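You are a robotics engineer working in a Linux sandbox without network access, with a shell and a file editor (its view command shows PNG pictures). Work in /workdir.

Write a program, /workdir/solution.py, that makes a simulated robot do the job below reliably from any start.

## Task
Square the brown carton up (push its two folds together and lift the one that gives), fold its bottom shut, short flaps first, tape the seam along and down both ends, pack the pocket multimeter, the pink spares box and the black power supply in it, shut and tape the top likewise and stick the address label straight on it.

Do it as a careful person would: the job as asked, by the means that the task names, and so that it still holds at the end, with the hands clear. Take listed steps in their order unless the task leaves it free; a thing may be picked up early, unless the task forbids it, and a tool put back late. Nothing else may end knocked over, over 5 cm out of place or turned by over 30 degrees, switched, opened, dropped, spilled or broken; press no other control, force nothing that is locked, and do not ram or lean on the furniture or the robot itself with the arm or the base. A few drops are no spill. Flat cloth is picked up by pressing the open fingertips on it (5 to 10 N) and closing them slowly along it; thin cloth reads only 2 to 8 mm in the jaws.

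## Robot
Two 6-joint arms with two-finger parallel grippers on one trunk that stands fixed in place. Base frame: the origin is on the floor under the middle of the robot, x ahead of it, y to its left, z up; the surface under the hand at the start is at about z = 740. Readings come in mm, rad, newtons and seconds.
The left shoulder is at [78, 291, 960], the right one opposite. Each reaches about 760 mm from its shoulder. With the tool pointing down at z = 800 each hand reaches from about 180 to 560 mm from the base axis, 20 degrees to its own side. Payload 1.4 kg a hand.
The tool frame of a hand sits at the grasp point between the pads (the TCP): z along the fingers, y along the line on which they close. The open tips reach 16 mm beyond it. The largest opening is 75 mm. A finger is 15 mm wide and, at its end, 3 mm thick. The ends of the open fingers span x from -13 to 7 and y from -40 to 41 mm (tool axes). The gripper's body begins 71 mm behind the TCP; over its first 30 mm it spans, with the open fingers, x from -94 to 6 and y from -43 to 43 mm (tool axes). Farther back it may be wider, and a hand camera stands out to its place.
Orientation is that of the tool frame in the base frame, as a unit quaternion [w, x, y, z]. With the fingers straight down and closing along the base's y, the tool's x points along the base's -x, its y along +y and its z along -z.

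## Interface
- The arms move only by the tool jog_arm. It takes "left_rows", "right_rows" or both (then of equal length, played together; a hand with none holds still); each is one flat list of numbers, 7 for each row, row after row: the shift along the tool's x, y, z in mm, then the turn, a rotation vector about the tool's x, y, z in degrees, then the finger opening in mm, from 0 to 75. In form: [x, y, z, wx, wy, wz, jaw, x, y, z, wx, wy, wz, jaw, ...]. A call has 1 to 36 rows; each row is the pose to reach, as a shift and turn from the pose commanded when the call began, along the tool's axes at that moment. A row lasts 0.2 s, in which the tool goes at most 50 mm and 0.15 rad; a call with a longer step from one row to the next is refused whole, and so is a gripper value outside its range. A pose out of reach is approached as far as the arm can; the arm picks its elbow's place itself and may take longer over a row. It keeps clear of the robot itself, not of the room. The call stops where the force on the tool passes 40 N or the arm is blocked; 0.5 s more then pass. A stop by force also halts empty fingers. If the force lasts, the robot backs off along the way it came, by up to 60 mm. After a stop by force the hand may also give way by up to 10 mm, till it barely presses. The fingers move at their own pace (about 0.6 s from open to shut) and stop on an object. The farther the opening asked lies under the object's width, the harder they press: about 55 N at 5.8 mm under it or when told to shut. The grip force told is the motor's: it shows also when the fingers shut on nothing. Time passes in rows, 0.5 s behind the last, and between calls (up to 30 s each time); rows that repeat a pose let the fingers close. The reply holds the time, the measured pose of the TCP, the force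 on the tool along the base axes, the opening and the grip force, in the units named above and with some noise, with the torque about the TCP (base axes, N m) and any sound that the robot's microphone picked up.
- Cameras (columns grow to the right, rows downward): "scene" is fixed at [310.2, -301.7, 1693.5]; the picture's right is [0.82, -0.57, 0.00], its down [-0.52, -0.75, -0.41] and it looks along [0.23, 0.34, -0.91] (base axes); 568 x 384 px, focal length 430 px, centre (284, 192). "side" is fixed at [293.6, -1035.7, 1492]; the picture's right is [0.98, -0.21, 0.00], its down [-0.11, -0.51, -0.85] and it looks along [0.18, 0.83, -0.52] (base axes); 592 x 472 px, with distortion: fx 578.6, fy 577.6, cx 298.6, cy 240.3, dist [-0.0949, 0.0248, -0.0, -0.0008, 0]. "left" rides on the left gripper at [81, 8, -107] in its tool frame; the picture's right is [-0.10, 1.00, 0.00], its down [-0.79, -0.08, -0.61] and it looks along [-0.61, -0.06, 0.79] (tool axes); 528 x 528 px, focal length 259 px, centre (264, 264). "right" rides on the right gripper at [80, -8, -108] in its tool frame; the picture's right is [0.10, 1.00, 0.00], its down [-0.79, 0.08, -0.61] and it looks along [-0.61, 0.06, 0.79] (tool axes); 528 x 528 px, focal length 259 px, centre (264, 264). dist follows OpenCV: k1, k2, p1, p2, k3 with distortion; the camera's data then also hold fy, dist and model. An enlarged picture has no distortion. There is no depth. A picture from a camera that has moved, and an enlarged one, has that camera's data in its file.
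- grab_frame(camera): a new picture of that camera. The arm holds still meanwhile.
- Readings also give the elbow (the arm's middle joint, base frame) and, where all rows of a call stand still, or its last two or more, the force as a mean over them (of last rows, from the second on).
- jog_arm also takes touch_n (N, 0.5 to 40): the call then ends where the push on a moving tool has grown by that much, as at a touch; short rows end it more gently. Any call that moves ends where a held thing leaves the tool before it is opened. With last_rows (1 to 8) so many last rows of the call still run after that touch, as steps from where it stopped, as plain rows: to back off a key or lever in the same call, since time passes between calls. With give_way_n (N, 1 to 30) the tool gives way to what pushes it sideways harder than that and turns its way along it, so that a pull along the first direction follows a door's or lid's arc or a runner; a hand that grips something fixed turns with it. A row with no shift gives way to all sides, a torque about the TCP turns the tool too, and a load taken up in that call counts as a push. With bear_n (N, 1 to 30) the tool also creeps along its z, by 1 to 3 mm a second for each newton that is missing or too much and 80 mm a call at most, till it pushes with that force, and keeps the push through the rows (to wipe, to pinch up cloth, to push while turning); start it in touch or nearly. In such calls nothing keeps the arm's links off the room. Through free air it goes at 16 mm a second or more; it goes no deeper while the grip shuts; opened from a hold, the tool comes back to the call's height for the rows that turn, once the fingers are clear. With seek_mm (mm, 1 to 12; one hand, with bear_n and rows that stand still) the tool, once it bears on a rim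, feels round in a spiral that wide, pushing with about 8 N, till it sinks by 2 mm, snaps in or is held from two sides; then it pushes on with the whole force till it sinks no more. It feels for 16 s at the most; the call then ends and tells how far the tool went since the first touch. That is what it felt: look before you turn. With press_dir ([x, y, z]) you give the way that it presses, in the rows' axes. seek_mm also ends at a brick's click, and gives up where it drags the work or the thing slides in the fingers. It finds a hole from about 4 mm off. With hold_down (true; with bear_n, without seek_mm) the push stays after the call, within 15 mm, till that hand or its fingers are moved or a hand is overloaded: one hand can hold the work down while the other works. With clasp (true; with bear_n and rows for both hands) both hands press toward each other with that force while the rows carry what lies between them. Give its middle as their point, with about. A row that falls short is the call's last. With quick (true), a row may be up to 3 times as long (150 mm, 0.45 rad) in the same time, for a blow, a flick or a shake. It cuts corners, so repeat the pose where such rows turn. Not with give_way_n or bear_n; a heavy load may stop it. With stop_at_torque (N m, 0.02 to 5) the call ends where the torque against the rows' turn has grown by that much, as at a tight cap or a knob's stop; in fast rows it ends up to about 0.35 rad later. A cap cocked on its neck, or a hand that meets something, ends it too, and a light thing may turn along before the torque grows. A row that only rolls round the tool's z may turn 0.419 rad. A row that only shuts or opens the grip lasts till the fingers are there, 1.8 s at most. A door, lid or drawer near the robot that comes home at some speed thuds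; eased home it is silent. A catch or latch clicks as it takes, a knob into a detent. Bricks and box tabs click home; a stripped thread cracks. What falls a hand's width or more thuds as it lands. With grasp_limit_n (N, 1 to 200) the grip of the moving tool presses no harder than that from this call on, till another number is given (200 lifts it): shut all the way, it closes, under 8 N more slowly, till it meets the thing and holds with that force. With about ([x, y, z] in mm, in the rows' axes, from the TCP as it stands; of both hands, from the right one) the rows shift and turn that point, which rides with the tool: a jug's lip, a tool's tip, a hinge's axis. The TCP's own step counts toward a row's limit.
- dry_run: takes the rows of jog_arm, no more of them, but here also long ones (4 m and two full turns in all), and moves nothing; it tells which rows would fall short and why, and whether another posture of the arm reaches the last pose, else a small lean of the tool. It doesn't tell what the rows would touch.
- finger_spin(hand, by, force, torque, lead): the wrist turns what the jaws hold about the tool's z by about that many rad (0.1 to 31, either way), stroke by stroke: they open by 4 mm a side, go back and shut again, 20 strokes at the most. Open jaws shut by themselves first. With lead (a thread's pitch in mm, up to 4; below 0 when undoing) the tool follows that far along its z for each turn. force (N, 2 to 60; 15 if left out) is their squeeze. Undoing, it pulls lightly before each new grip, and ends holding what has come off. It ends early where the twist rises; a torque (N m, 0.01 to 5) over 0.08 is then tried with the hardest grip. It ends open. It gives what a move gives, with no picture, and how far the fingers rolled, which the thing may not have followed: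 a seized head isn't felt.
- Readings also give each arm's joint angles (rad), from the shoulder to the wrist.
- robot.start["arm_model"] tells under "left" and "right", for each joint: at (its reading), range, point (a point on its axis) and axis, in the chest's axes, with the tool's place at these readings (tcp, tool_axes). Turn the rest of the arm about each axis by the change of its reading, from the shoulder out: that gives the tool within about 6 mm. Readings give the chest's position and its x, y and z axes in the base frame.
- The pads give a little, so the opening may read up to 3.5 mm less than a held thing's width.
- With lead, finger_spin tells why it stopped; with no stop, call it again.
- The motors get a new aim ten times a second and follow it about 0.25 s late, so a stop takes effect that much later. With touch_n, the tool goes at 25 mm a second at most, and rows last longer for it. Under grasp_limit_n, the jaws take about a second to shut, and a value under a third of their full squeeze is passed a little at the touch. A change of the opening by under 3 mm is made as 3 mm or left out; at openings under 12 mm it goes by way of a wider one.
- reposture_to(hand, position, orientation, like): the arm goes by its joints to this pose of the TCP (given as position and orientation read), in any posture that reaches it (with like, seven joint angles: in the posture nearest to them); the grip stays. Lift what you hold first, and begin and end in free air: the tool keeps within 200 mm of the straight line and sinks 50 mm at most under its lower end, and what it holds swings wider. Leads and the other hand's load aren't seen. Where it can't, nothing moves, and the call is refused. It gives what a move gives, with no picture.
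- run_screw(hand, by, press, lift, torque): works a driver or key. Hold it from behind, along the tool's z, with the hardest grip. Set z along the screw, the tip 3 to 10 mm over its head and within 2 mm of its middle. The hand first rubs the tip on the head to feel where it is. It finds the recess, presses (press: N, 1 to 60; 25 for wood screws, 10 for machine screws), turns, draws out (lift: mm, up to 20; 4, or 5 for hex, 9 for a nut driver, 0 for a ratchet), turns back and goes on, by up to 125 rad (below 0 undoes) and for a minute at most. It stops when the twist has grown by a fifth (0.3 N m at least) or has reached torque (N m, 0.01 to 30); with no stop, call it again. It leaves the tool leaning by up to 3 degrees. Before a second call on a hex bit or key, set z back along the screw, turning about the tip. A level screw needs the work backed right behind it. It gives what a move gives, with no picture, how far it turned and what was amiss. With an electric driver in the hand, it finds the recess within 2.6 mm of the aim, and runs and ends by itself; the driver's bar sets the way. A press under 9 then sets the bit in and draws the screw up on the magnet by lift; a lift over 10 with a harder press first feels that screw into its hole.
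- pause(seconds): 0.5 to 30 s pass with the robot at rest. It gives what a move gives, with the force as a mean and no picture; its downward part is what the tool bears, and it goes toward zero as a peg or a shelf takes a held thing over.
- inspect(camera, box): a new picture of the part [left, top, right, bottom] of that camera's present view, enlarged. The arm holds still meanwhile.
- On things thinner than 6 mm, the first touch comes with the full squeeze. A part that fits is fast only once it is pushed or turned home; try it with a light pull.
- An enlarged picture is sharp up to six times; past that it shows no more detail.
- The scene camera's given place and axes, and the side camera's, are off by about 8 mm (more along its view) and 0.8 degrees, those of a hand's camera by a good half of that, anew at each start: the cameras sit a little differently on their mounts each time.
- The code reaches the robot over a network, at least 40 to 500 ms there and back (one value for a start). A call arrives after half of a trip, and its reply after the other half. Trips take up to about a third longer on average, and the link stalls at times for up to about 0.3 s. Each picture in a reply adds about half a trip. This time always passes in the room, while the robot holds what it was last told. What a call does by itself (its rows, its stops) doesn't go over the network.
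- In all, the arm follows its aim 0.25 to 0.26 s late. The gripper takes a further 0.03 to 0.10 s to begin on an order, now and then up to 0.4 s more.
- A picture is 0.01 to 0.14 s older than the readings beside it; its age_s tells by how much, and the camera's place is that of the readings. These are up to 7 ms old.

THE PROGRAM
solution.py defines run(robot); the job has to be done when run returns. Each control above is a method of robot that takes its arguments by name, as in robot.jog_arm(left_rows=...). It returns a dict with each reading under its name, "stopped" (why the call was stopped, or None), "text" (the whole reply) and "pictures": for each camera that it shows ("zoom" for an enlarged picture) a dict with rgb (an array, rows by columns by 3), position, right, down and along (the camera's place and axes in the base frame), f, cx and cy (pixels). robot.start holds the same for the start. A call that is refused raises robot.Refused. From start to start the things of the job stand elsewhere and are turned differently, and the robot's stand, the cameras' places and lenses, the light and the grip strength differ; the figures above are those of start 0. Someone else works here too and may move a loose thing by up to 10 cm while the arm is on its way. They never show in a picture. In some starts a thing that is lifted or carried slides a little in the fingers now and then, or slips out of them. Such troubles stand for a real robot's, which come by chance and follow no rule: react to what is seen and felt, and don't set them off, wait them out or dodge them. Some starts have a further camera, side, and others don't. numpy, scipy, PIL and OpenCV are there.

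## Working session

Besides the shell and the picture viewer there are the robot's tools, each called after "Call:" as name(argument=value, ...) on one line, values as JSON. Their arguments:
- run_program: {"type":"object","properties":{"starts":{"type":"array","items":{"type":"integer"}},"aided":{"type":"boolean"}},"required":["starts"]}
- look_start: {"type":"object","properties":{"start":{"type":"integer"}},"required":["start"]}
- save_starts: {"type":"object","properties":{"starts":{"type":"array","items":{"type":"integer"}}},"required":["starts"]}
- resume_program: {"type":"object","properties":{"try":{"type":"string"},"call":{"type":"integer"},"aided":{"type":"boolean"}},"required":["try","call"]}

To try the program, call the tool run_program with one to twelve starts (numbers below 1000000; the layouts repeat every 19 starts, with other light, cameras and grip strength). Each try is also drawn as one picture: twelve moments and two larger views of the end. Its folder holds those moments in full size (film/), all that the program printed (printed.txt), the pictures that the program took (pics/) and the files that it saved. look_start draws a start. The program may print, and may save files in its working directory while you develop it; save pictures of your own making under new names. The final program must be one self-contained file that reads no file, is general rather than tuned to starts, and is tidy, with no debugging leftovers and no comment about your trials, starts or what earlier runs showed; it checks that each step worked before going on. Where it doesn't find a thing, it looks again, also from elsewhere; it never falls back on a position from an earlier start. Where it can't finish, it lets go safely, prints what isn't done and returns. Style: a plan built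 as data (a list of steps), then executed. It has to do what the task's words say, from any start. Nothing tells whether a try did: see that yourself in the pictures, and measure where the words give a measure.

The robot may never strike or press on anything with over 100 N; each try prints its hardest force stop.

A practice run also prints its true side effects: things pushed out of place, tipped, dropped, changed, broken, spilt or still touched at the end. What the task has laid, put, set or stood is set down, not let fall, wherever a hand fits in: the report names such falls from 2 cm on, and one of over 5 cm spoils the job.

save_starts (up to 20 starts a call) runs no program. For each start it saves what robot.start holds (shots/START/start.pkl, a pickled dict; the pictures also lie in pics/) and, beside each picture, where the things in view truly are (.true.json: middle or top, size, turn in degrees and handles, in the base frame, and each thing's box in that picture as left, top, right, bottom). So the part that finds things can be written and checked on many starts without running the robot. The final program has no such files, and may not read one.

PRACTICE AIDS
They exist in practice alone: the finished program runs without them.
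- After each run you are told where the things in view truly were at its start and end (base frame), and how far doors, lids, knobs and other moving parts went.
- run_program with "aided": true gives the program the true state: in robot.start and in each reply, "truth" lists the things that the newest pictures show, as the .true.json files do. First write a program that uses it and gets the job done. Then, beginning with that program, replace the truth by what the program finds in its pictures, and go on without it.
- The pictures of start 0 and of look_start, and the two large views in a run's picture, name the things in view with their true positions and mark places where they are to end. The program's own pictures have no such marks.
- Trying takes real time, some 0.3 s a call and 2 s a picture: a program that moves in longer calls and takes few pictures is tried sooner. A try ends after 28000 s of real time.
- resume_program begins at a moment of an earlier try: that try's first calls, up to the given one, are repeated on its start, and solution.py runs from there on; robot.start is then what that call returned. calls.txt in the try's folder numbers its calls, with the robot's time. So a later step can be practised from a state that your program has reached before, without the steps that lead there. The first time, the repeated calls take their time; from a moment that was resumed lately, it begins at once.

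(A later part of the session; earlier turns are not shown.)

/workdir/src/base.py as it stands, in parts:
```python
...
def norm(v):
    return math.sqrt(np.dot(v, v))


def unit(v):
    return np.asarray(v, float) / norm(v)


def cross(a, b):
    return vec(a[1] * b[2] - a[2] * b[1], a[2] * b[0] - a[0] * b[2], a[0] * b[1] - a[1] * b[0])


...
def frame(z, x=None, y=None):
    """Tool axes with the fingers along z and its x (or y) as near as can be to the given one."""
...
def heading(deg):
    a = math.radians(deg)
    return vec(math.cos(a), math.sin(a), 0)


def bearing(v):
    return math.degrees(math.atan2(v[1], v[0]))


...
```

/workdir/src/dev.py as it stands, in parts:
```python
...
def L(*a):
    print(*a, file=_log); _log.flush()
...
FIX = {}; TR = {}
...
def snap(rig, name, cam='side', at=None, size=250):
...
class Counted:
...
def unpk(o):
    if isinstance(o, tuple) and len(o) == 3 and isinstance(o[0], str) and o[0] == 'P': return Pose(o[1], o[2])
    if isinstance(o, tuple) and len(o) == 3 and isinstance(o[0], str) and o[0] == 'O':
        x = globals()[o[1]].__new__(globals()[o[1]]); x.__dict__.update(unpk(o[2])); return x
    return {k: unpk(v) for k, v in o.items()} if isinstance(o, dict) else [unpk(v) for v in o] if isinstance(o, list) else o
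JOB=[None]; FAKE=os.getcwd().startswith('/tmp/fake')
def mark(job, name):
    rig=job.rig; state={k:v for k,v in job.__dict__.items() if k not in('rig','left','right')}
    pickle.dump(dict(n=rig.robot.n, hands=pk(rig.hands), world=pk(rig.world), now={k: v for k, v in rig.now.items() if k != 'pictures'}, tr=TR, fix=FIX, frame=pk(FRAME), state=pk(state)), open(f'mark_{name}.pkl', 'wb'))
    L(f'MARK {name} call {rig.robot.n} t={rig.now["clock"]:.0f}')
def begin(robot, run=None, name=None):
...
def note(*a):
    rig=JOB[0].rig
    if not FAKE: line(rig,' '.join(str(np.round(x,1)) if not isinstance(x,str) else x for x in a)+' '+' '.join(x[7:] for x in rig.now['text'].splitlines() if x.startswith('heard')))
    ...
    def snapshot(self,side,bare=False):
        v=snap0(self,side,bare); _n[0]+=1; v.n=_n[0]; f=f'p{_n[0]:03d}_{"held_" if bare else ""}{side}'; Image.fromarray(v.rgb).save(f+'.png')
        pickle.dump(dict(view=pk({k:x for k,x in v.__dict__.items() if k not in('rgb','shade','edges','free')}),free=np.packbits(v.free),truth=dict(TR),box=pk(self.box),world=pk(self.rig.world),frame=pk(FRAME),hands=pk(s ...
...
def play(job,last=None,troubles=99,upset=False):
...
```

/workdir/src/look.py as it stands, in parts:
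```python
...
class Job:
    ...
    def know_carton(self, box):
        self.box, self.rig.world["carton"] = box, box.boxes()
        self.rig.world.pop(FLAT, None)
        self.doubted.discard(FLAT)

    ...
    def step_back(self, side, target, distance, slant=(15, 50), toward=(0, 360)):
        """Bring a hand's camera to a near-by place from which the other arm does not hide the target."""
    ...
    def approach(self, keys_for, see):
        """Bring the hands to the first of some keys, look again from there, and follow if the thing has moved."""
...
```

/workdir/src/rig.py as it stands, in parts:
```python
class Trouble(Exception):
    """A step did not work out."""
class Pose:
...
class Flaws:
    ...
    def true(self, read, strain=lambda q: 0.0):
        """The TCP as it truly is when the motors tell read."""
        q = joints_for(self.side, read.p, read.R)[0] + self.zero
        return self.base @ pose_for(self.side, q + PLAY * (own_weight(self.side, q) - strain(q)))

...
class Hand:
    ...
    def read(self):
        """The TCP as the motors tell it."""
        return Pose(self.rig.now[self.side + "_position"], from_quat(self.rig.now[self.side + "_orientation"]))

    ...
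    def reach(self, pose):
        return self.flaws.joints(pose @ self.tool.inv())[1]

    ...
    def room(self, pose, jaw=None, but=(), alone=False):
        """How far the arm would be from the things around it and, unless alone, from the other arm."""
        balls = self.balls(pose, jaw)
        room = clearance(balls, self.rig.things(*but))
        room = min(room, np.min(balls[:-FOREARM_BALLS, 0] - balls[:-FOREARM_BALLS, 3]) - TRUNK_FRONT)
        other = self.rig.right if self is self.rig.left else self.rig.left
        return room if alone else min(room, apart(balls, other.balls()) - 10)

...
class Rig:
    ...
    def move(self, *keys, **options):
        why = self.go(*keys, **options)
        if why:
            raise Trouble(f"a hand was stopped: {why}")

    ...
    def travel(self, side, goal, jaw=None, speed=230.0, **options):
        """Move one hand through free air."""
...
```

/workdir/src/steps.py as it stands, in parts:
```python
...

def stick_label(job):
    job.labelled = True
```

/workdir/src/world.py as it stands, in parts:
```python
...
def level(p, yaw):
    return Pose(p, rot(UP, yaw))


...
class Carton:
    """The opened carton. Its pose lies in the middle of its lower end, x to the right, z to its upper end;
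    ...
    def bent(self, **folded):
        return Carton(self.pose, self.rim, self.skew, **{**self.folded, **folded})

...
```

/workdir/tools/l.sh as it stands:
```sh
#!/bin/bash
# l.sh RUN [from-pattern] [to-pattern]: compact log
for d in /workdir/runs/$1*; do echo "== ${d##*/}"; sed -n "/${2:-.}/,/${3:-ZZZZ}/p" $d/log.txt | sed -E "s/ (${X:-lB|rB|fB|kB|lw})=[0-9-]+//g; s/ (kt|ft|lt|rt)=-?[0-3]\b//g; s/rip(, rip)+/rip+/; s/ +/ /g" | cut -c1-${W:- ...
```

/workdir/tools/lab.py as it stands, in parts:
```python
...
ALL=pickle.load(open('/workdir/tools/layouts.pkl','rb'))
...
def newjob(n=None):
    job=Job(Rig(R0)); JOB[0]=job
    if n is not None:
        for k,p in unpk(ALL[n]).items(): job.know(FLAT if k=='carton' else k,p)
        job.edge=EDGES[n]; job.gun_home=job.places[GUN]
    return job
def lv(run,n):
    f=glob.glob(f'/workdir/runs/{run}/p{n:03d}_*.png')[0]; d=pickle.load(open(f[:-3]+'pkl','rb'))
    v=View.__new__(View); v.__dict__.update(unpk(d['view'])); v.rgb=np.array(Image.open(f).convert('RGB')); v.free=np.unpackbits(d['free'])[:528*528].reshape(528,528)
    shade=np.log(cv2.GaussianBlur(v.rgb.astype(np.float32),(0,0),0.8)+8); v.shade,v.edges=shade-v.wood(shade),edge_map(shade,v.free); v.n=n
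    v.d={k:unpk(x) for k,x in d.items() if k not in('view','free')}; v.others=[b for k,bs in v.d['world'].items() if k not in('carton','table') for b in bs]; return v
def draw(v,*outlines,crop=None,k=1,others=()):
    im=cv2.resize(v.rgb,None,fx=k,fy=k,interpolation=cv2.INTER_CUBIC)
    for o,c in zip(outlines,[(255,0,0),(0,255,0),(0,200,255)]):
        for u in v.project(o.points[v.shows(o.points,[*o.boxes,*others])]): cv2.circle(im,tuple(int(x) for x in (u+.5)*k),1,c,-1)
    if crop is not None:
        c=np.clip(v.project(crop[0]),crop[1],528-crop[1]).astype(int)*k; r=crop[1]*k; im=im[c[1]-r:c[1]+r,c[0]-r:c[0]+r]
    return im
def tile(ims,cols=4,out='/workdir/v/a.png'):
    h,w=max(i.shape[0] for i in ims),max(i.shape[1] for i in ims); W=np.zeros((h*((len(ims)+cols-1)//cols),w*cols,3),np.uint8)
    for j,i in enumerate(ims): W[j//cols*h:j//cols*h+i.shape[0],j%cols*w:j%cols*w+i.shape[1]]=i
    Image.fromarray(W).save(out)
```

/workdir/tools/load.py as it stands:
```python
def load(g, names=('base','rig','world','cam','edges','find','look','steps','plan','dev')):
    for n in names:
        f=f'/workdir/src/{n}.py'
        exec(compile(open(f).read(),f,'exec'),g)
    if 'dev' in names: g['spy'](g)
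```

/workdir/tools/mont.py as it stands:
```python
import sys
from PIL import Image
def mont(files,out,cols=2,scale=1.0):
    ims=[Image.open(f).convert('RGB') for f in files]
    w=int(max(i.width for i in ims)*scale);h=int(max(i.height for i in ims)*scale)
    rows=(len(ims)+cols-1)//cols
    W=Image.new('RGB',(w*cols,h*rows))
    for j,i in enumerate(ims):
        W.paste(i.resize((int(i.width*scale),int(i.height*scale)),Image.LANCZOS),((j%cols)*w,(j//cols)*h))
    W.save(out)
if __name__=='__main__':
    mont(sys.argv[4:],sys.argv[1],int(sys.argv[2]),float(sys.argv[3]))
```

View /workdir/v/a.png

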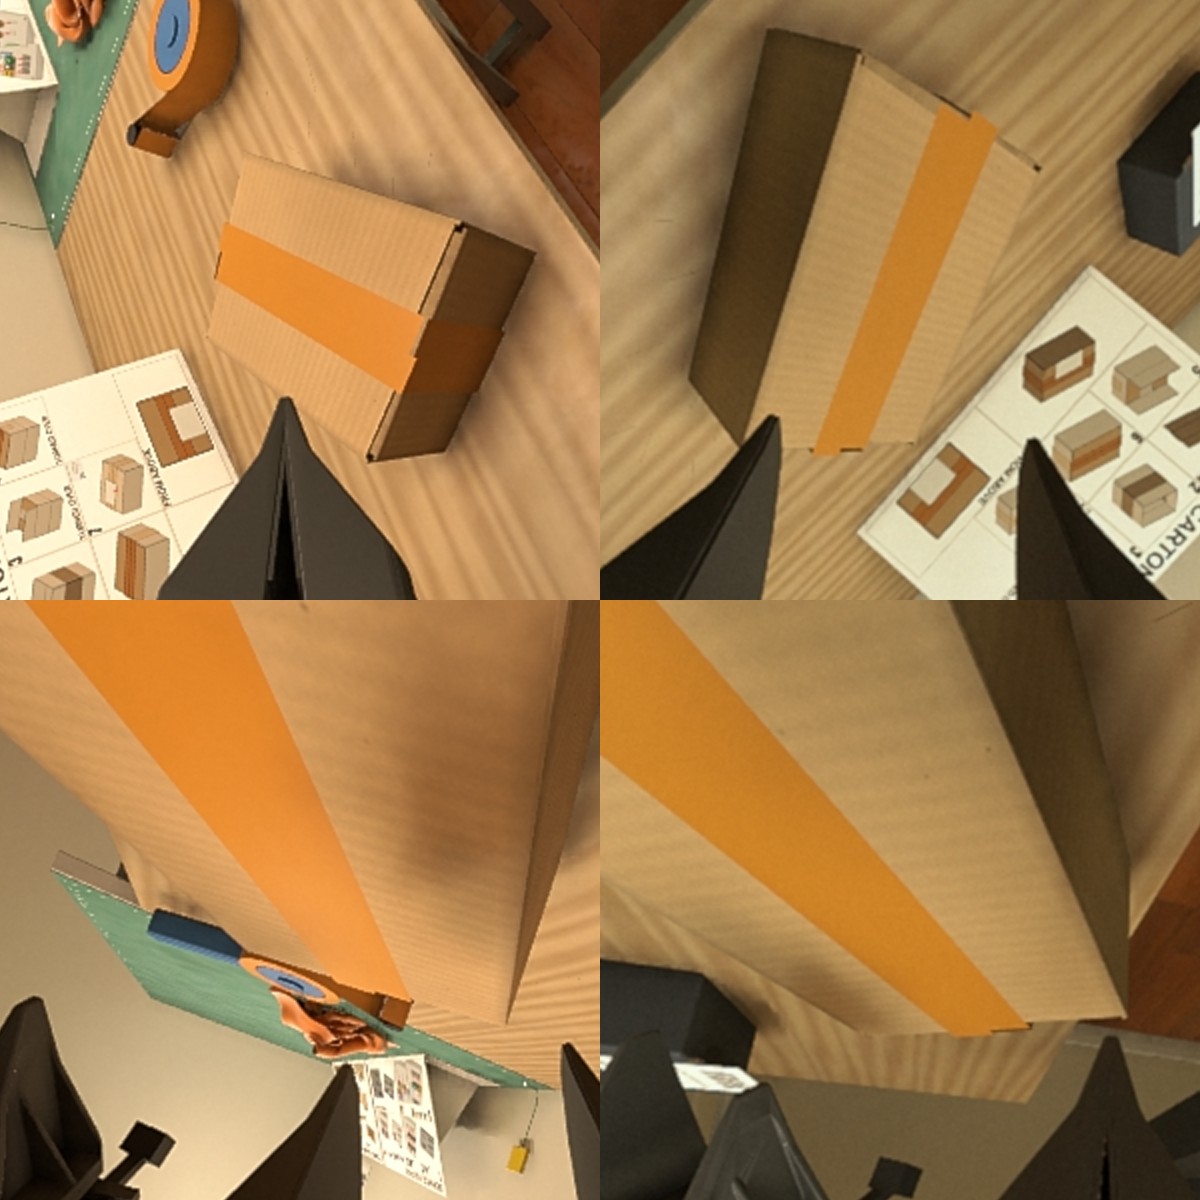

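```bash
cd /workdir; ls runs | tr '\n' ' '; python3 - <<'E'
exec(open('/workdir/tools/lab.py').read())
c=[]
for f in glob.glob('/workdir/runs/05[3-7]*/p*.pkl'):
    d=pickle.load(open(f,'rb'))
    if 'places' not in d or LABEL not in d['places']: continue
    P=unpk(d['places'])[LABEL]; v=unpk(d['view']); q=v['pose'].inv()@(P@vec(0,-30,75))
    if q[2]>50 and max(abs(q[:2]/q[2]))<0.7: c.append((norm(q),f,P.inv()@v['pose'].p))
c.sort(key=lambda x:x[0])
ims=[]
for r,f,e in c[:6]:
    print(round(r),f,e)
    run,n=f.split('/')[-2],int(f.split('/')[-1][1:4]); v=lv(run,n); ims.append(draw(v,crop=(v.d['places'][LABEL]@vec(0,-10,60),100),k=2))
tile(ims,3)
for n in range(19):
    P=unpk(ALL[n])[LABEL]; print(n,P.p[:2].round(),round(bearing(P.R[:,1])),end=' | ')
E
```

```text
002_start5 003_start3 003_start7 004_start0 005_start0 006_start6 007_start6 008_start6 009_start6 010_start6 011_start6 012_start1 013_start1 014_start1 015_start10 016_start10 017_start10 018_start10 019_start10 020_start10 021_start10 022_start10 023_start10 024_start10 025_start10 026_start10 027_start10 028_start10 029_start10 030_start10 031_start10 032_start10 033_start10 034_start10 035_start10 036_start10 037_start10 038_start10 039_start10 040_start10 041_start10 042_start10 043_start10 044_start10 045_start10 045_start13 045_start2 046_start1 046_start11 046_start14 046_start18 046_start5 047_start0 047_start16 047_start7 048_start0 048_start16 048_start7 049_start0 049_start16 049_start7 050_start0 050_start10 050_start16 051_start4 052_start0 053_start0 053_start16 053_start7 054_start0 055_start0 056_start0 057_start0 213 /workdir/runs/053_start16/p033_left.pkl [-103.3 -170.5  197.2]
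258 /workdir/runs/057_start0/p022_held_left.pkl [-178.2 -181.7  184. ]
263 /workdir/runs/057_start0/p021_left.pkl [-178.  -181.3  195.5]
309 /workdir/runs/057_start0/p041_left.pkl [  44.9 -300.5  216.7]
342 /workdir/runs/053_start16/p035_left.pkl [-100.9 -209.1  348. ]
343 /workdir/runs/053_start16/p036_right.pkl [  20.9 -307.3  275.5]
0 [629. 182.] 3 | 1 [542.  63.] -25 | 2 [615. 130.] 0 | 3 [397. 182.] -11 | 4 [492.  10.] 8 | 5 [488.  32.] 26 | 6 [519. 126.] -6 | 7 [668. 159.] 5 | 8 [615. 230.] 0 | 9 [498.  63.] 2 | 10 [557. 225.] -16 | 11 [339.  60.] 6 | 12 [637.  93.] -10 | 13 [708.  63.] -5 | 14 [544. 130.] -6 | 15 [662. 105.] -13 | 16 [602.  72.] 19 | 17 [666. 100.] 37 | 18 [527. 135.] 5 | 
```

View /workdir/v/a.png

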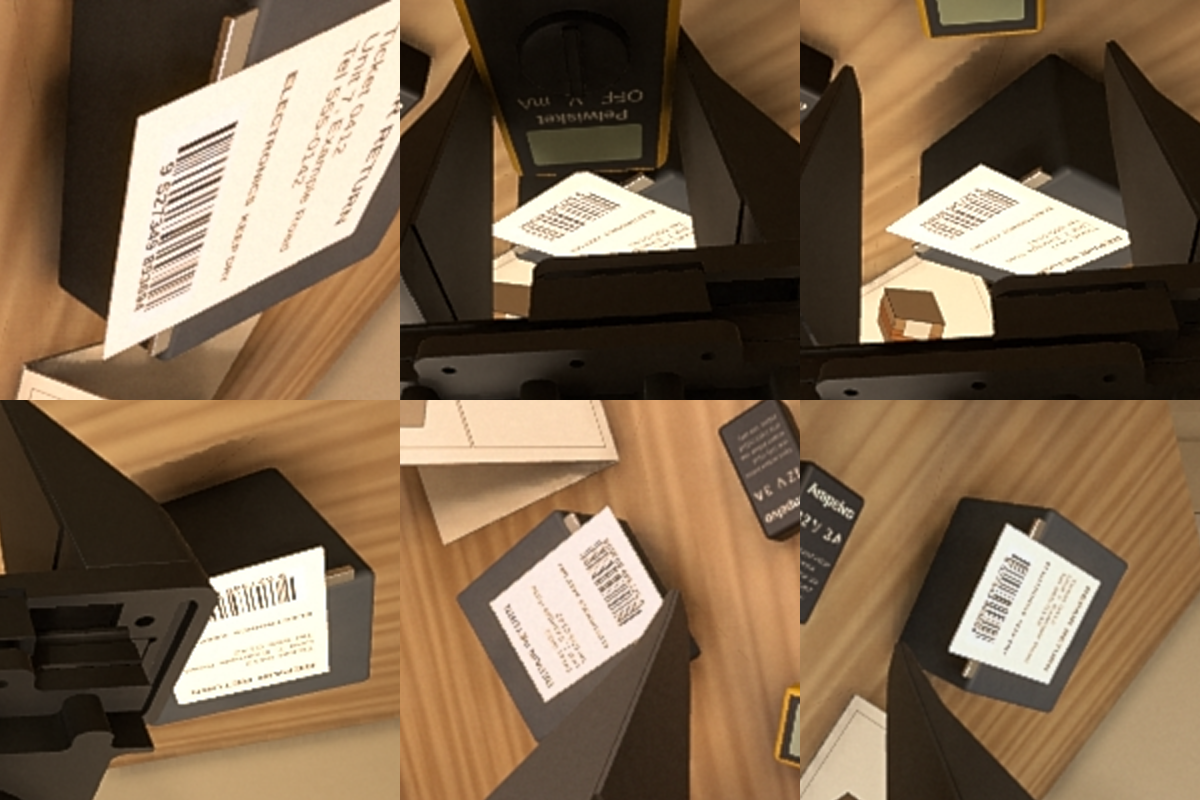

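```bash
cd /workdir; python3 - <<'E'
import json,glob
f=sorted(glob.glob('shots/0/**/*scene*.true.json',recursive=True))[0]
d=json.load(open(f))
for x in (d if isinstance(d,list) else d['things']):
    if 'label' in x['name'] or 'feeder' in x['name']: print(x)
E
python3 - <<'E'
exec(open('/workdir/tools/lab.py').read())
def label_grip(pitch,camera,swing):
    ahead=heading(90+swing); fingers=ahead*cos(pitch)-UP*sin(pitch)
    return Pose(vec(0,-40,LABEL_HEIGHT)-fingers*16,frame(fingers,x=camera*cross(ahead,UP)))
for n in range(19):
    job=newjob(n); P=job.places[LABEL]; job.know_carton(Carton(level((430,-165,TABLE),-58),ON_BOTTOM).bent(near=90,far=90,left=90,right=90))
    for k in (*ITEMS,): del job.rig.world[k]
    out=[]
    for h in (job.left,job.right):
        h.use(ORIGIN)
        for cam in (1,-1):
            ok=[]
            for sw in (0,-20,20,-40,40):
                for p in range(0,70,10):
                    g=P@label_grip(p,cam,sw); poses=[g,g@Pose((0,0,-35)),g+UP*50-P.R[:,1]*20]
                    if min(h.reach(x) for x in poses)>0.17 and min(h.room(x,30,but=(LABEL,),alone=True) for x in poses)>6: ok.append(f'{sw}:{p}'); break
            out.append(f'{h.side[0]}{cam:+d} '+','.join(ok))
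    print(n,*out,sep=' | ')
E
```

```text
{'name': 'address label', 'centre': [629.0, 182.0, 815.0], 'size': [76.0, 114.0, 0.0], 'yaw': -87.0, 'tilt': 0, 'foot_top_z': [814.0, 816.0], 'box': [252, 94, 309, 140]}
0 | l+1 0:20,-20:20,20:10,-40:10 | l-1 0:20,-20:20,20:10,-40:20,40:20 | r+1 20:0,40:0 | r-1 0:0,20:0,40:20
1 | l+1 0:20,-20:20,20:20,-40:10 | l-1 0:20,-20:20,20:20,40:50 | r+1 20:0,40:20 | r-1 
2 | l+1 0:20,-20:20,20:10,-40:10 | l-1 0:10,-20:20,20:10,-40:20,40:30 | r+1 0:0,20:0,40:0 | r-1 0:0,-20:0,20:20,40:30
3 | l+1 0:50,-20:50,-40:30 | l-1 0:50,-20:50,20:40,40:30 | r+1 20:40,40:40 | r-1 
4 | l+1 -20:20,-40:20 | l-1 -20:20,-40:20 | r+1 0:30,-20:10,20:30,-40:20 | r-1 
5 | l+1 -40:20 | l-1 -40:20 | r+1 0:30,-20:20,20:50,-40:10 | r-1 
6 | l+1 0:30,-20:30,-40:20 | l-1 0:20,-20:30,20:10,-40:30,40:10 | r+1 0:10,20:10,40:20 | r-1 20:10,40:20
7 | l+1 0:20,-20:20,20:10,-40:10 | l-1 0:10,-20:20,20:0,-40:20,40:10 | r+1 20:0,40:20 | r-1 0:0,20:20,40:20
8 | l+1 0:20,-20:20,20:20,-40:10 | l-1 0:20,-20:20,20:10,40:0 | r+1 40:0 | r-1 20:0,40:0
9 | l+1 -20:30,-40:20 | l-1 0:20,-20:30,20:50,-40:30,40:50 | r+1 0:20,-20:10,20:30,40:30 | r-1 20:50,40:50
10 | l+1 0:20,-20:20,20:30,-40:10 | l-1 0:30,-20:20,20:20,40:10 | r+1 40:0 | r-1 20:0,40:0
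11 | l+1 -40:50 | l-1 0:60,-20:60,20:50,40:50 | r+1 0:60,-20:60 | r-1 40:50
12 | l+1 0:20,-20:10,20:20,-40:10 | l-1 0:10,-20:20,20:10,-40:10,40:30 | r+1 20:10,40:0 | r-1 0:0,20:20,40:30
13 | l+1 0:10,-20:10,20:0,-40:0 | l-1 0:0,-20:10,20:20,-40:10 | r+1 20:20,40:20 | r-1 20:20,40:20
14 | l+1 0:30,-20:20,-40:20 | l-1 0:20,-20:30,20:10,-40:20,40:30 | r+1 0:0,20:0,40:20 | r-1 0:0,20:10,40:30
15 | l+1 0:20,-20:10,20:10,-40:0 | l-1 0:10,-20:20,20:10,-40:10,40:20 | r+1 20:0,40:0 | r-1 0:0,20:10,40:20
16 | l+1 -20:30,-40:20 | l-1 0:40,-20:40,-40:20 | r+1 0:20,-20:20,20:40,40:40 | r-1 0:40,20:40,-40:0,40:30
17 | l+1 -20:10,-40:10 | l-1 -20:30,-40:10 | r+1 0:30,-20:0,20:30,-40:10 | r-1 0:20,-20:30,20:20
18 | l+1 0:20,-20:30,-40:20 | l-1 0:20,-20:30,20:10,-40:30,40:40 | r+1 0:10,20:10,40:20 | r-1 0:10,20:10,40:40
```

```bash
cd /workdir; python3 - <<'E'
import re
s=open('src/steps.py').read()
s=s.replace('''def stick_label(job):
    job.labelled = True
''','''def label_grip(pitch, swing, camera):
    """The fingertips in the label's axes, above and below the end that stands out from the feeder."""
    ahead = heading(90 + swing)
    return Pose((0, -40, LABEL_HEIGHT), frame(ahead * cos(pitch) - UP * sin(pitch), x=camera * cross(ahead, UP)))


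def take_label(job):
    rig, hand = job.rig, job.left

    def keys():
        place = job.places[LABEL]
        grips = [(pitch, swing, camera) for pitch in range(15, 66, 5) for swing in range(-45, 31, 15) for camera in (-1, 1)]
        for grip in sorted(grips, key=lambda g: g[0] + abs(g[1]) / 2):
            tips = place @ label_grip(*grip)
            poses = [tips @ Pose((0, 0, -45)), tips, tips + place.R @ vec(0, 8, 40), tips + place.R @ vec(0, -5, 80)]
            if all(hand.reach(p) > 0.2 and hand.room(p, 35, but=(LABEL,), alone=True) > 8 for p in poses):
                note("grip", vec(*grip))
                return [{"left": p, "left_jaw": jaw} for p, jaw in zip(poses, (18 + grip[0] / 2, 18 + grip[0] / 2, 0, 0))]
        raise Trouble("the label is out of reach")

    def see(*_):
        return job.see(LABEL, "right", afresh=True)

    _, around, lifted, free = job.approach(keys, see)
    rig.move(around, speed=40)
    note("around")
    dsnap("around")
    rig.grip("left", 0, grasp_limit_n=20)
    note("pinched", hand.width)
    dsnap("pinched")
    rig.move(lifted, speed=30)
    note("lifted", hand.width)
    dsnap("lifted")
    rig.move(free, speed=40)
    note("free", hand.width)
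    dsnap("free")


def stick_label(job):
    job.labelled = True
''')
open('src/steps.py','w').write(s)
s=open('src/dev.py').read()
s+='''def dsnap(name,size=130):
    if FAKE: return
    job=JOB[0]; snap(job.rig,name,'side' if 'side' in FIX else 'scene',job.left.goal@vec(0,0,25),size); job.snapshot('right')
'''
open('src/dev.py','w').write(s)
E
cat > solution.py <<'E'
import sys; sys.path.insert(0,'/workdir/tools')
from load import load; load(globals())
def run(robot):
    job=begin(robot); play(job,'survey',1)
    try:
        take_label(job); mark(job,'got')
        h=job.left; g=h.goal; ahead=unit(g.R[:,2]*(1,1,0)); 
        for pitch in (0,30,70):
            p=Pose(vec(470,40,900),frame(heading(-45)*cos(pitch)-UP*sin(pitch),y=g.R[:,1]*np.sign(1)*(0,0,1)+heading(-45)*np.sign(g.R[2,1])*0.5))
            if h.reach(p)>0.1:
                job.rig.travel('left',p,speed=150); job.step_back('right',p@vec(0,0,40),230,(40,75)); dsnap(f'pitch{pitch}')
    except Trouble as e: L('TROUBLE',e)
E
for n in 0 5 11 4 3; do ls shots/$n/pics | grep -c side; done
```

```text
3
3
3
3
3
```

Call:
run_program(starts=[0,5,11])

```text
start 0: the program ran to its end; ended at 213 s after 86 calls; force stops 0; side effects: ship label is still touched; picture: runs/058_start0/film.png
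truly, at the start (base frame, mm): pocket multimeter middle [516.0, 271.0, 754.0], turned -132.0 degrees; brown carton inside top [474.0, -66.0, 818.0], turned -89.0 degrees; pink spares box middle [389.0, 198.0, 754.0], turned 136.0 degrees; black power supply middle [501.0, 120.0, 755.0], turned 1.0 degrees; address label middle [629.0, 182.0, 815.0], turned -87.0 degrees; brown carton front bottom flap middle [430.0, -67.0, 742.0], turned to 0.0 degrees (shut 90.0, open 0.0); brown carton left bottom flap middle [433.0, -32.0, 748.0], turned to 0.0 degrees (shut 90.0, open 0.0); brown carton back bottom flap middle [432.0, -217.0, 751.0], turned to 0.0 degrees (shut 90.0, open 0.0); brown carton right bottom flap middle [436.0, -252.0, 744.0], turned to -0.0 degrees (shut 90.0, open 0.0); brown carton left wall middle [516.0, -31.0, 748.0], turned to 2.0 degrees (shut 90.0, open 0.0); brown carton back wall middle [518.0, -216.0, 751.0], turned to 178.0 degrees (shut 90.0, open 0.0); brown carton right wall middle [519.0, -251.0, 744.0], turned to 2.0 degrees (shut 90.0, open 0.0); brown carton left top flap middle [598.0, -29.0, 748.0], turned to 0.0 degrees (shut 90.0, open 0.0); brown carton front top flap middle [602.0, -65.0, 742.0], turned to 0.0 degrees (shut 90.0, open 0.0); brown carton back top flap middle [605.0, -214.0, 751.0], turned to 0.0 degrees (shut 90.0, open 0.0); brown carton right top flap middle [601.0, -250.0, 744.0], turned to -0.0 degrees (shut 90.0, open 0.0)
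truly, at the end (base frame, mm): brown carton middle [516.0, -66.0, 742.0], turned -89.0 degrees; pocket multimeter middle [516.0, 271.0, 754.0], turned -132.0 degrees; brown carton inside top [474.0, -66.0, 818.0], turned -89.0 degrees; pink spares box middle [389.0, 198.0, 754.0], turned 136.0 degrees; black power supply middle [501.0, 120.0, 755.0], turned 1.0 degrees; address label middle [481.0, 31.0, 862.0], turned -135.0 degrees; brown carton left wall middle [516.0, -31.0, 748.0], turned to 2.0 degrees (shut 90.0, open 0.0); brown carton left bottom flap middle [433.0, -32.0, 748.0], turned to 0.0 degrees (shut 90.0, open 0.0); brown carton front bottom flap middle [430.0, -67.0, 742.0], turned to 0.0 degrees (shut 90.0, open 0.0); brown carton left top flap middle [598.0, -29.0, 748.0], turned to 0.0 degrees (shut 90.0, open 0.0); brown carton front top flap middle [602.0, -65.0, 742.0], turned to 0.0 degrees (shut 90.0, open 0.0); brown carton back wall middle [518.0, -216.0, 751.0], turned to 178.0 degrees (shut 90.0, open 0.0); brown carton back bottom flap middle [432.0, -217.0, 751.0], turned to 0.0 degrees (shut 90.0, open 0.0); brown carton back top flap middle [605.0, -214.0, 751.0], turned to 0.0 degrees (shut 90.0, open 0.0); brown carton right wall middle [519.0, -251.0, 744.0], turned to 2.0 degrees (shut 90.0, open 0.0); brown carton right bottom flap middle [436.0, -252.0, 744.0], turned to -0.0 degrees (shut 90.0, open 0.0)
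truly, parts that move: brown carton front bottom flap turns from 90 (shut) to 0 (open) degrees: 0 at the start, 0 to 0 on the way, 0 at the end; brown carton left bottom flap turns from 90 (shut) to 0 (open) degrees: 0 at the start, 0 to 0 on the way, 0 at the end; brown carton back bottom flap turns from 90 (shut) to 0 (open) degrees: 0 at the start, 0 to 0 on the way, 0 at the end; brown carton right bottom flap turns from 90 (shut) to 0 (open) degrees: -0 at the start, -0 to -0 on the way, -0 at the end; brown carton left wall turns from 90 (shut) to 0 (open) degrees: 2 at the start, 2 to 2 on the way, 2 at the end; brown carton back wall turns from 90 (shut) to 0 (open) degrees: 178 at the start, 178 to 178 on the way, 178 at the end; brown carton right wall turns from 90 (shut) to 0 (open) degrees: 2 at the start, 2 to 2 on the way, 2 at the end; brown carton left top flap turns from 90 (shut) to 0 (open) degrees: 0 at the start, 0 to 0 on the way, 0 at the end

start 5: the program ran to its end; ended at 206 s after 84 calls; force stops 0; side effects: ship label is still touched; picture: runs/058_start5/film.png
truly, at the start (base frame, mm): brown carton middle [412.0, -267.0, 742.0], turned -102.0 degrees; pocket multimeter middle [314.0, 98.0, 754.0], turned -68.0 degrees; brown carton inside top [371.0, -258.0, 818.0], turned -102.0 degrees; pink spares box middle [327.0, -11.0, 754.0], turned 8.0 degrees; black power supply middle [549.0, -103.0, 755.0], turned 123.0 degrees; address label middle [488.0, 32.0, 815.0], turned -64.0 degrees; brown carton left bottom flap middle [339.0, -215.0, 748.0], turned to 0.0 degrees (shut 90.0, open 0.0); brown carton front bottom flap middle [328.0, -248.0, 742.0], turned to 0.0 degrees (shut 90.0, open 0.0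); brown carton left wall middle [420.0, -232.0, 748.0], turned to 2.0 degrees (shut 90.0, open 0.0); brown carton back bottom flap middle [296.0, -395.0, 751.0], turned to 0.0 degrees (shut 90.0, open 0.0); brown carton back wall middle [380.0, -413.0, 751.0], turned to 178.0 degrees (shut 90.0, open 0.0); brown carton right bottom flap middle [292.0, -430.0, 744.0], turned to -0.0 degrees (shut 90.0, open 0.0); brown carton left top flap middle [501.0, -250.0, 748.0], turned to 0.0 degrees (shut 90.0, open 0.0); brown carton front top flap middle [497.0, -285.0, 742.0], turned to 0.0 degrees (shut 90.0, open 0.0); label feeder middle [511.0, 43.0, 777.0], turned -64.0 degrees; brown carton right wall middle [373.0, -448.0, 744.0], turned to 2.0 degrees (shut 90.0, open 0.0)
truly, at the end (base frame, mm): pocket multimeter middle [314.0, 98.0, 754.0], turned -68.0 degrees; brown carton inside top [371.0, -258.0, 818.0], turned -102.0 degrees; pink spares box middle [327.0, -11.0, 754.0], turned 8.0 degrees; black power supply middle [549.0, -103.0, 755.0], turned 123.0 degrees; address label middle [488.0, 24.0, 865.0], turned -135.0 degrees; label feeder middle [511.0, 43.0, 777.0], turned -64.0 degrees; brown carton left wall middle [420.0, -232.0, 748.0], turned to 2.0 degrees (shut 90.0, open 0.0); brown carton left top flap middle [501.0, -250.0, 748.0], turned to 0.0 degrees (shut 90.0, open 0.0); brown carton left bottom flap middle [339.0, -215.0, 748.0], turned to 0.0 degrees (shut 90.0, open 0.0); brown carton front top flap middle [497.0, -285.0, 742.0], turned to 0.0 degrees (shut 90.0, open 0.0); brown carton front bottom flap middle [328.0, -248.0, 742.0], turned to 0.0 degrees (shut 90.0, open 0.0); carton leaflet middle [750.0, -310.0, 873.0], turned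 -98.0 degrees; brown carton back wall middle [380.0, -413.0, 751.0], turned to 178.0 degrees (shut 90.0, open 0.0); brown carton back top flap middle [465.0, -432.0, 751.0], turned to 0.0 degrees (shut 90.0, open 0.0); brown carton back bottom flap middle [296.0, -395.0, 751.0], turned to 0.0 degrees (shut 90.0, open 0.0); brown carton right wall middle [373.0, -448.0, 744.0], turned to 2.0 degrees (shut 90.0, open 0.0)
truly, parts that move: brown carton left bottom flap turns from 90 (shut) to 0 (open) degrees: 0 at the start, 0 to 0 on the way, 0 at the end; brown carton front bottom flap turns from 90 (shut) to 0 (open) degrees: 0 at the start, 0 to 0 on the way, 0 at the end; brown carton left wall turns from 90 (shut) to 0 (open) degrees: 2 at the start, 2 to 2 on the way, 2 at the end; brown carton back bottom flap turns from 90 (shut) to 0 (open) degrees: 0 at the start, 0 to 0 on the way, 0 at the end; brown carton back wall turns from 90 (shut) to 0 (open) degrees: 178 at the start, 178 to 178 on the way, 178 at the end; brown carton right bottom flap turns from 90 (shut) to 0 (open) degrees: -0 at the start, -0 to -0 on the way, -0 at the end; brown carton left top flap turns from 90 (shut) to 0 (open) degrees: 0 at the start, 0 to 0 on the way, 0 at the end; brown carton front top flap turns from 90 (shut) to 0 (open) degrees: 0 at the start, 0 to 0 on the way, 0 at the end

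start 11: the program ran to its end; ended at 207 s after 84 calls; force stops 0; side effects: ship label is still touched; picture: runs/058_start11/film.png
truly, at the start (base frame, mm): brown carton middle [275.0, -179.0, 742.0], turned -56.0 degrees; pocket multimeter middle [227.0, 108.0, 754.0], turned -95.0 degrees; brown carton inside top [240.0, -203.0, 818.0], turned -56.0 degrees; pink spares box middle [227.0, 11.0, 754.0], turned -176.0 degrees; black power supply middle [521.0, 86.0, 755.0], turned -67.0 degrees; address label middle [339.0, 60.0, 815.0], turned -84.0 degrees; label feeder middle [365.0, 63.0, 777.0], turned -84.0 degrees; brown carton back wall middle [359.0, -304.0, 751.0], turned to 178.0 degrees (shut 90.0, open 0.0); brown carton left wall middle [255.0, -150.0, 748.0], turned to 2.0 degrees (shut 90.0, open 0.0); brown carton back top flap middle [430.0, -255.0, 751.0], turned to 0.0 degrees (shut 90.0, open 0.0); brown carton front top flap middle [346.0, -131.0, 742.0], turned to 0.0 degrees (shut 90.0, open 0.0); brown carton left top flap middle [323.0, -104.0, 748.0], turned to 0.0 degrees (shut 90.0, open 0.0); brown carton back bottom flap middle [288.0, -352.0, 751.0], turned to 0.0 degrees (shut 90.0, open 0.0); brown carton front bottom flap middle [203.0, -228.0, 742.0], turned to 0.0 degrees (shut 90.0, open 0.0); brown carton left bottom flap middle [187.0, -197.0, 748.0], turned to 0.0 degrees (shut 90.0, open 0.0); carton leaflet middle [703.0, -235.0, 873.0], turned -84.0 degrees
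truly, at the end (base frame, mm): pocket multimeter middle [227.0, 108.0, 754.0], turned -95.0 degrees; brown carton inside top [240.0, -203.0, 818.0], turned -56.0 degrees; pink spares box middle [227.0, 11.0, 754.0], turned -176.0 degrees; black power supply middle [521.0, 86.0, 755.0], turned -67.0 degrees; address label middle [477.0, 36.0, 858.0], turned -134.0 degrees; label feeder middle [365.0, 63.0, 777.0], turned -84.0 degrees; brown carton front top flap middle [346.0, -131.0, 742.0], turned to 0.0 degrees (shut 90.0, open 0.0); brown carton left top flap middle [323.0, -104.0, 748.0], turned to 0.0 degrees (shut 90.0, open 0.0); brown carton back top flap middle [430.0, -255.0, 751.0], turned to 0.0 degrees (shut 90.0, open 0.0); brown carton left wall middle [255.0, -150.0, 748.0], turned to 2.0 degrees (shut 90.0, open 0.0); carton leaflet middle [703.0, -235.0, 873.0], turned -84.0 degrees; brown carton back wall middle [359.0, -304.0, 751.0], turned to 178.0 degrees (shut 90.0, open 0.0); brown carton left bottom flap middle [187.0, -197.0, 748.0], turned to 0.0 degrees (shut 90.0, open 0.0); brown carton front bottom flap middle [203.0, -228.0, 742.0], turned to 0.0 degrees (shut 90.0, open 0.0); brown carton back bottom flap middle [288.0, -352.0, 751.0], turned to 0.0 degrees (shut 90.0, open 0.0)
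truly, parts that move: brown carton back wall turns from 90 (shut) to 0 (open) degrees: 178 at the start, 178 to 178 on the way, 178 at the end; brown carton left wall turns from 90 (shut) to 0 (open) degrees: 2 at the start, 2 to 2 on the way, 2 at the end; brown carton back top flap turns from 90 (shut) to 0 (open) degrees: 0 at the start, 0 to 0 on the way, 0 at the end; brown carton front top flap turns from 90 (shut) to 0 (open) degrees: 0 at the start, 0 to 0 on the way, 0 at the end; brown carton left top flap turns from 90 (shut) to 0 (open) degrees: 0 at the start, 0 to 0 on the way, 0 at the end; brown carton back bottom flap turns from 90 (shut) to 0 (open) degrees: 0 at the start, 0 to 0 on the way, 0 at the end; brown carton front bottom flap turns from 90 (shut) to 0 (open) degrees: 0 at the start, 0 to 0 on the way, 0 at the end; brown carton left bottom flap turns from 90 (shut) to 0 (open) degrees: 0 at the start, 0 to 0 on the way, 0 at the end
```

```bash
cd /workdir; tools/l.sh 058; ls runs/058_start0/s0*png runs/058_start0/p0[3-9]*png; python3 tools/mont.py v/a.png 4 0.55 $(ls runs/058_start0/s0*png | head -4) $(ls runs/058_start5/s0*png | head -4) $(ls runs/058_start11/s0*png | head -4)
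```

```text
== 058_start0
MARK survey call 60 t=141
grip [15. 0. -1.] lm0,0,0 F0,0,0 rm0,0,0 F1,-2,1 C 0 0
 see label p29 e0.92 c0.20 d0.4 UNSURE moved [1.7 0.2] 
 see label p30 e0.93 c0.48 d0.4 moved [0.6 0.5] 
grip [15. 0. -1.] lm0,0,0 F0,0,1 rm0,0,-1 F2,1,0 C 0 0
around lm0,0,1 F-2,1,2 rm0,0,-1 F1,0,0 C 0 0
pinched 0.3 lm1,1,6 F-2,0,1 rm0,0,-1 F1,0,0 C 0 0
lifted 0.3 lm0,0,-1 F1,-1,-2 rm0,0,-1 F1,0,0 C 0 0
free 0.3 lm1,0,0 F3,-1,-2 rm0,0,-1 F0,0,0 C 0 0
MARK got call 78 t=200
== 058_start11
MARK survey call 60 t=137
grip [55. 0. -1.] lm0,0,0 F0,0,0 rm0,0,0 F1,-2,1 C 0 0
 see label p29 e0.90 c0.56 d0.4 moved [2. 0.6] 
grip [55. 0. -1.] lm-1,2,-1 F0,0,0 rm-1,1,-1 F-2,0,1 C 0 0
around lm0,-1,1 F0,0,1 rm-1,1,-1 F-1,0,0 C 0 0
pinched 10.4 lm-1,0,5 F-2,0,3 rm-1,1,-1 F-1,0,0 C 0 0
lifted 0.6 lm-1,1,1 F0,0,-2 rm-1,1,-1 F-1,0,0 C 0 0
free 0.6 lm-1,0,-1 F0,0,-1 rm-1,1,-1 F-1,0,0 C 0 0
MARK got call 76 t=191
== 058_start5
MARK survey call 60 t=137
grip [15. 0. -1.] lm0,0,0 F0,0,1 rm0,0,0 F1,-2,1 C 0 0
 see label p29 e0.89 c0.36 d0.3 moved [0.4 0.2] 
grip [15. 0. -1.] lm0,0,-1 F-1,2,1 rm-1,0,0 F-3,0,1 C 0 0
around lm-1,0,0 F0,-2,-1 rm-1,0,0 F-1,0,1 C 0 0
pinched 0.3 lm-1,0,5 F0,-1,0 rm-1,0,0 F-2,0,1 C 0 0
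lifted 0.3 lm-2,2,-6 F0,0,-5 rm0,1,2 F0,0,2 C 0 0
free 0.3 lm-5,6,-11 F-2,0,-8 rm4,4,10 F3,-1,6 C 0 0
MARK got call 76 t=190
runs/058_start0/p030_right.png
runs/058_start0/p032_right.png
runs/058_start0/p034_right.png
runs/058_start0/p036_right.png
runs/058_start0/p038_right.png
runs/058_start0/p040_right.png
runs/058_start0/p042_right.png
runs/058_start0/s031_around_side.png
runs/058_start0/s033_pinched_side.png
runs/058_start0/s035_lifted_side.png
runs/058_start0/s037_free_side.png
runs/058_start0/s039_pitch30_side.png
runs/058_start0/s041_pitch70_side.png
```

View /workdir/v/a.png

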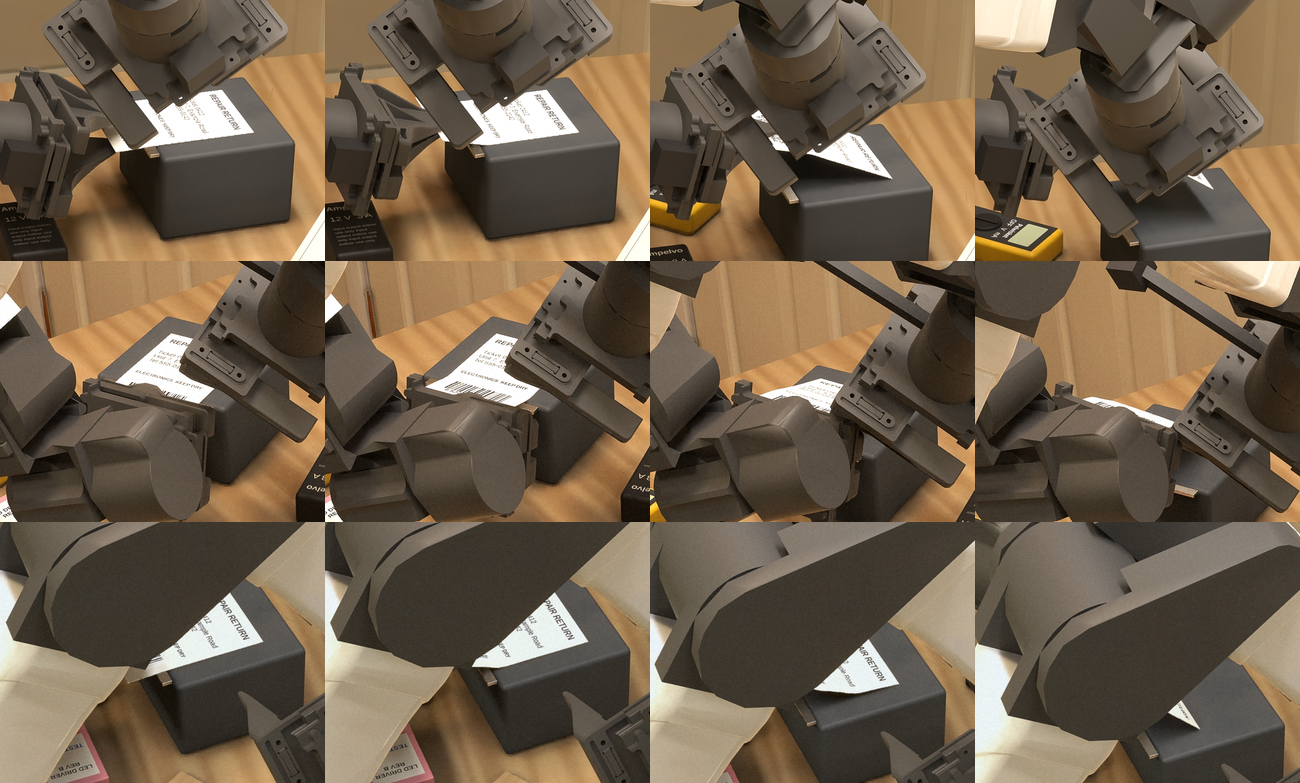

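```bash
cd /workdir; python3 - <<'E'
exec(open('/workdir/tools/lab.py').read())
ims=[]
for st in (0,5,11):
    fs=sorted(glob.glob(f'/workdir/runs/058_start{st}/s0*pitch*png'))
    for f in fs:
        ims.append(cv2.resize(np.array(Image.open(f).convert('RGB')),None,fx=.55,fy=.55,interpolation=cv2.INTER_AREA))
        v=lv(f'058_start{st}',int(f.split('/')[-1][1:4])+1); h=v.d['hands']['left']; ims.append(cv2.resize(draw(v,crop=(h.goal@vec(0,0,40),130)),(325,260)))
        print(f, h.goal.p, [x for n,x in v.d['truth'].items() if n==LABEL][0])
tile(ims,4)
E
```

```text
Traceback (most recent call last):
  File "<stdin>", line 8, in <module>
IndexError: list index out of range
```

View /workdir/v/a.png

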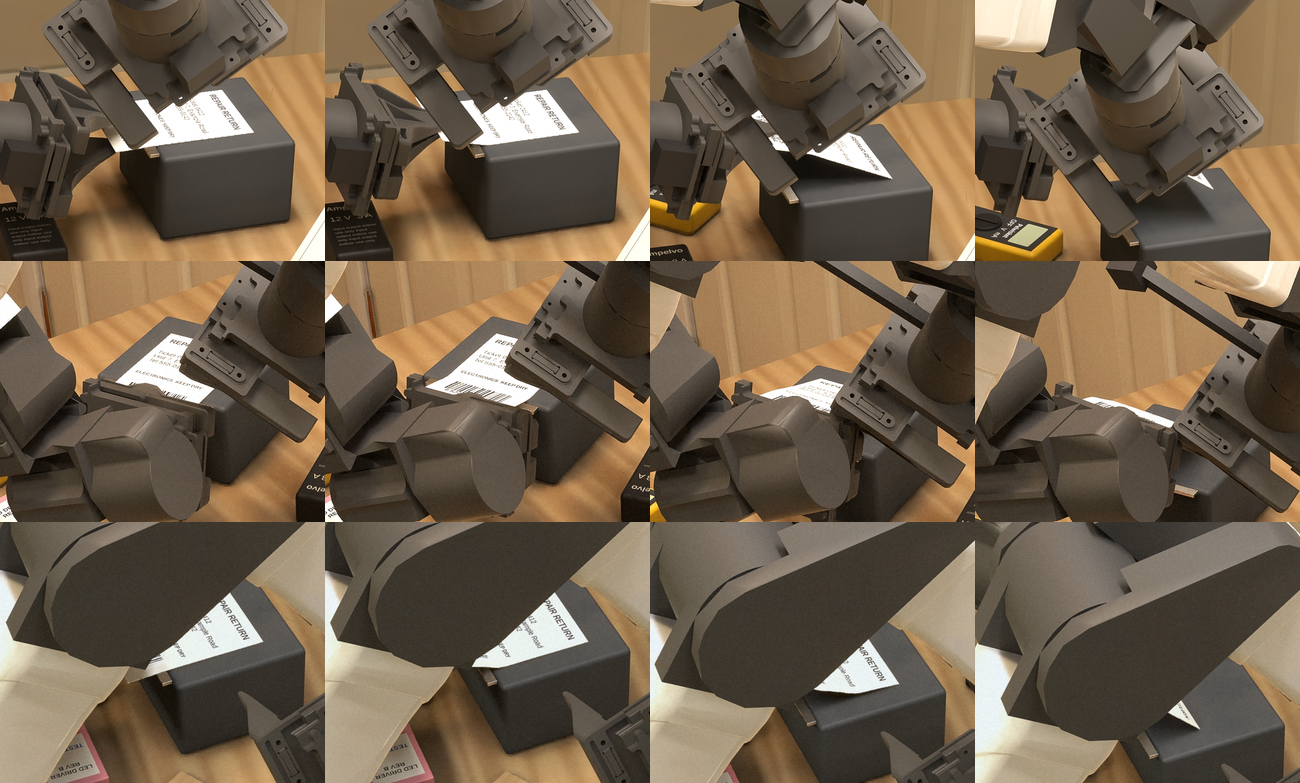

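```bash
cd /workdir; python3 - <<'E'
exec(open('/workdir/tools/lab.py').read())
ims=[]
for st in (0,5,11):
    fs=sorted(glob.glob(f'/workdir/runs/058_start{st}/s0*pitch*png'))
    for f in fs:
        ims.append(cv2.resize(np.array(Image.open(f).convert('RGB')),None,fx=.55,fy=.55,interpolation=cv2.INTER_AREA))
        v=lv(f'058_start{st}',int(f.split('/')[-1][1:4])+1); h=v.d['hands']['left']; ims.append(cv2.resize(draw(v,crop=(h.goal@vec(0,0,40),130)),(325,260)))
        print(f[-30:])
tile(ims,4)
E
```

```text
8_start0/s039_pitch30_side.png
8_start0/s041_pitch70_side.png
8_start5/s038_pitch30_side.png
8_start5/s040_pitch70_side.png
_start11/s038_pitch30_side.png
_start11/s040_pitch70_side.png
```

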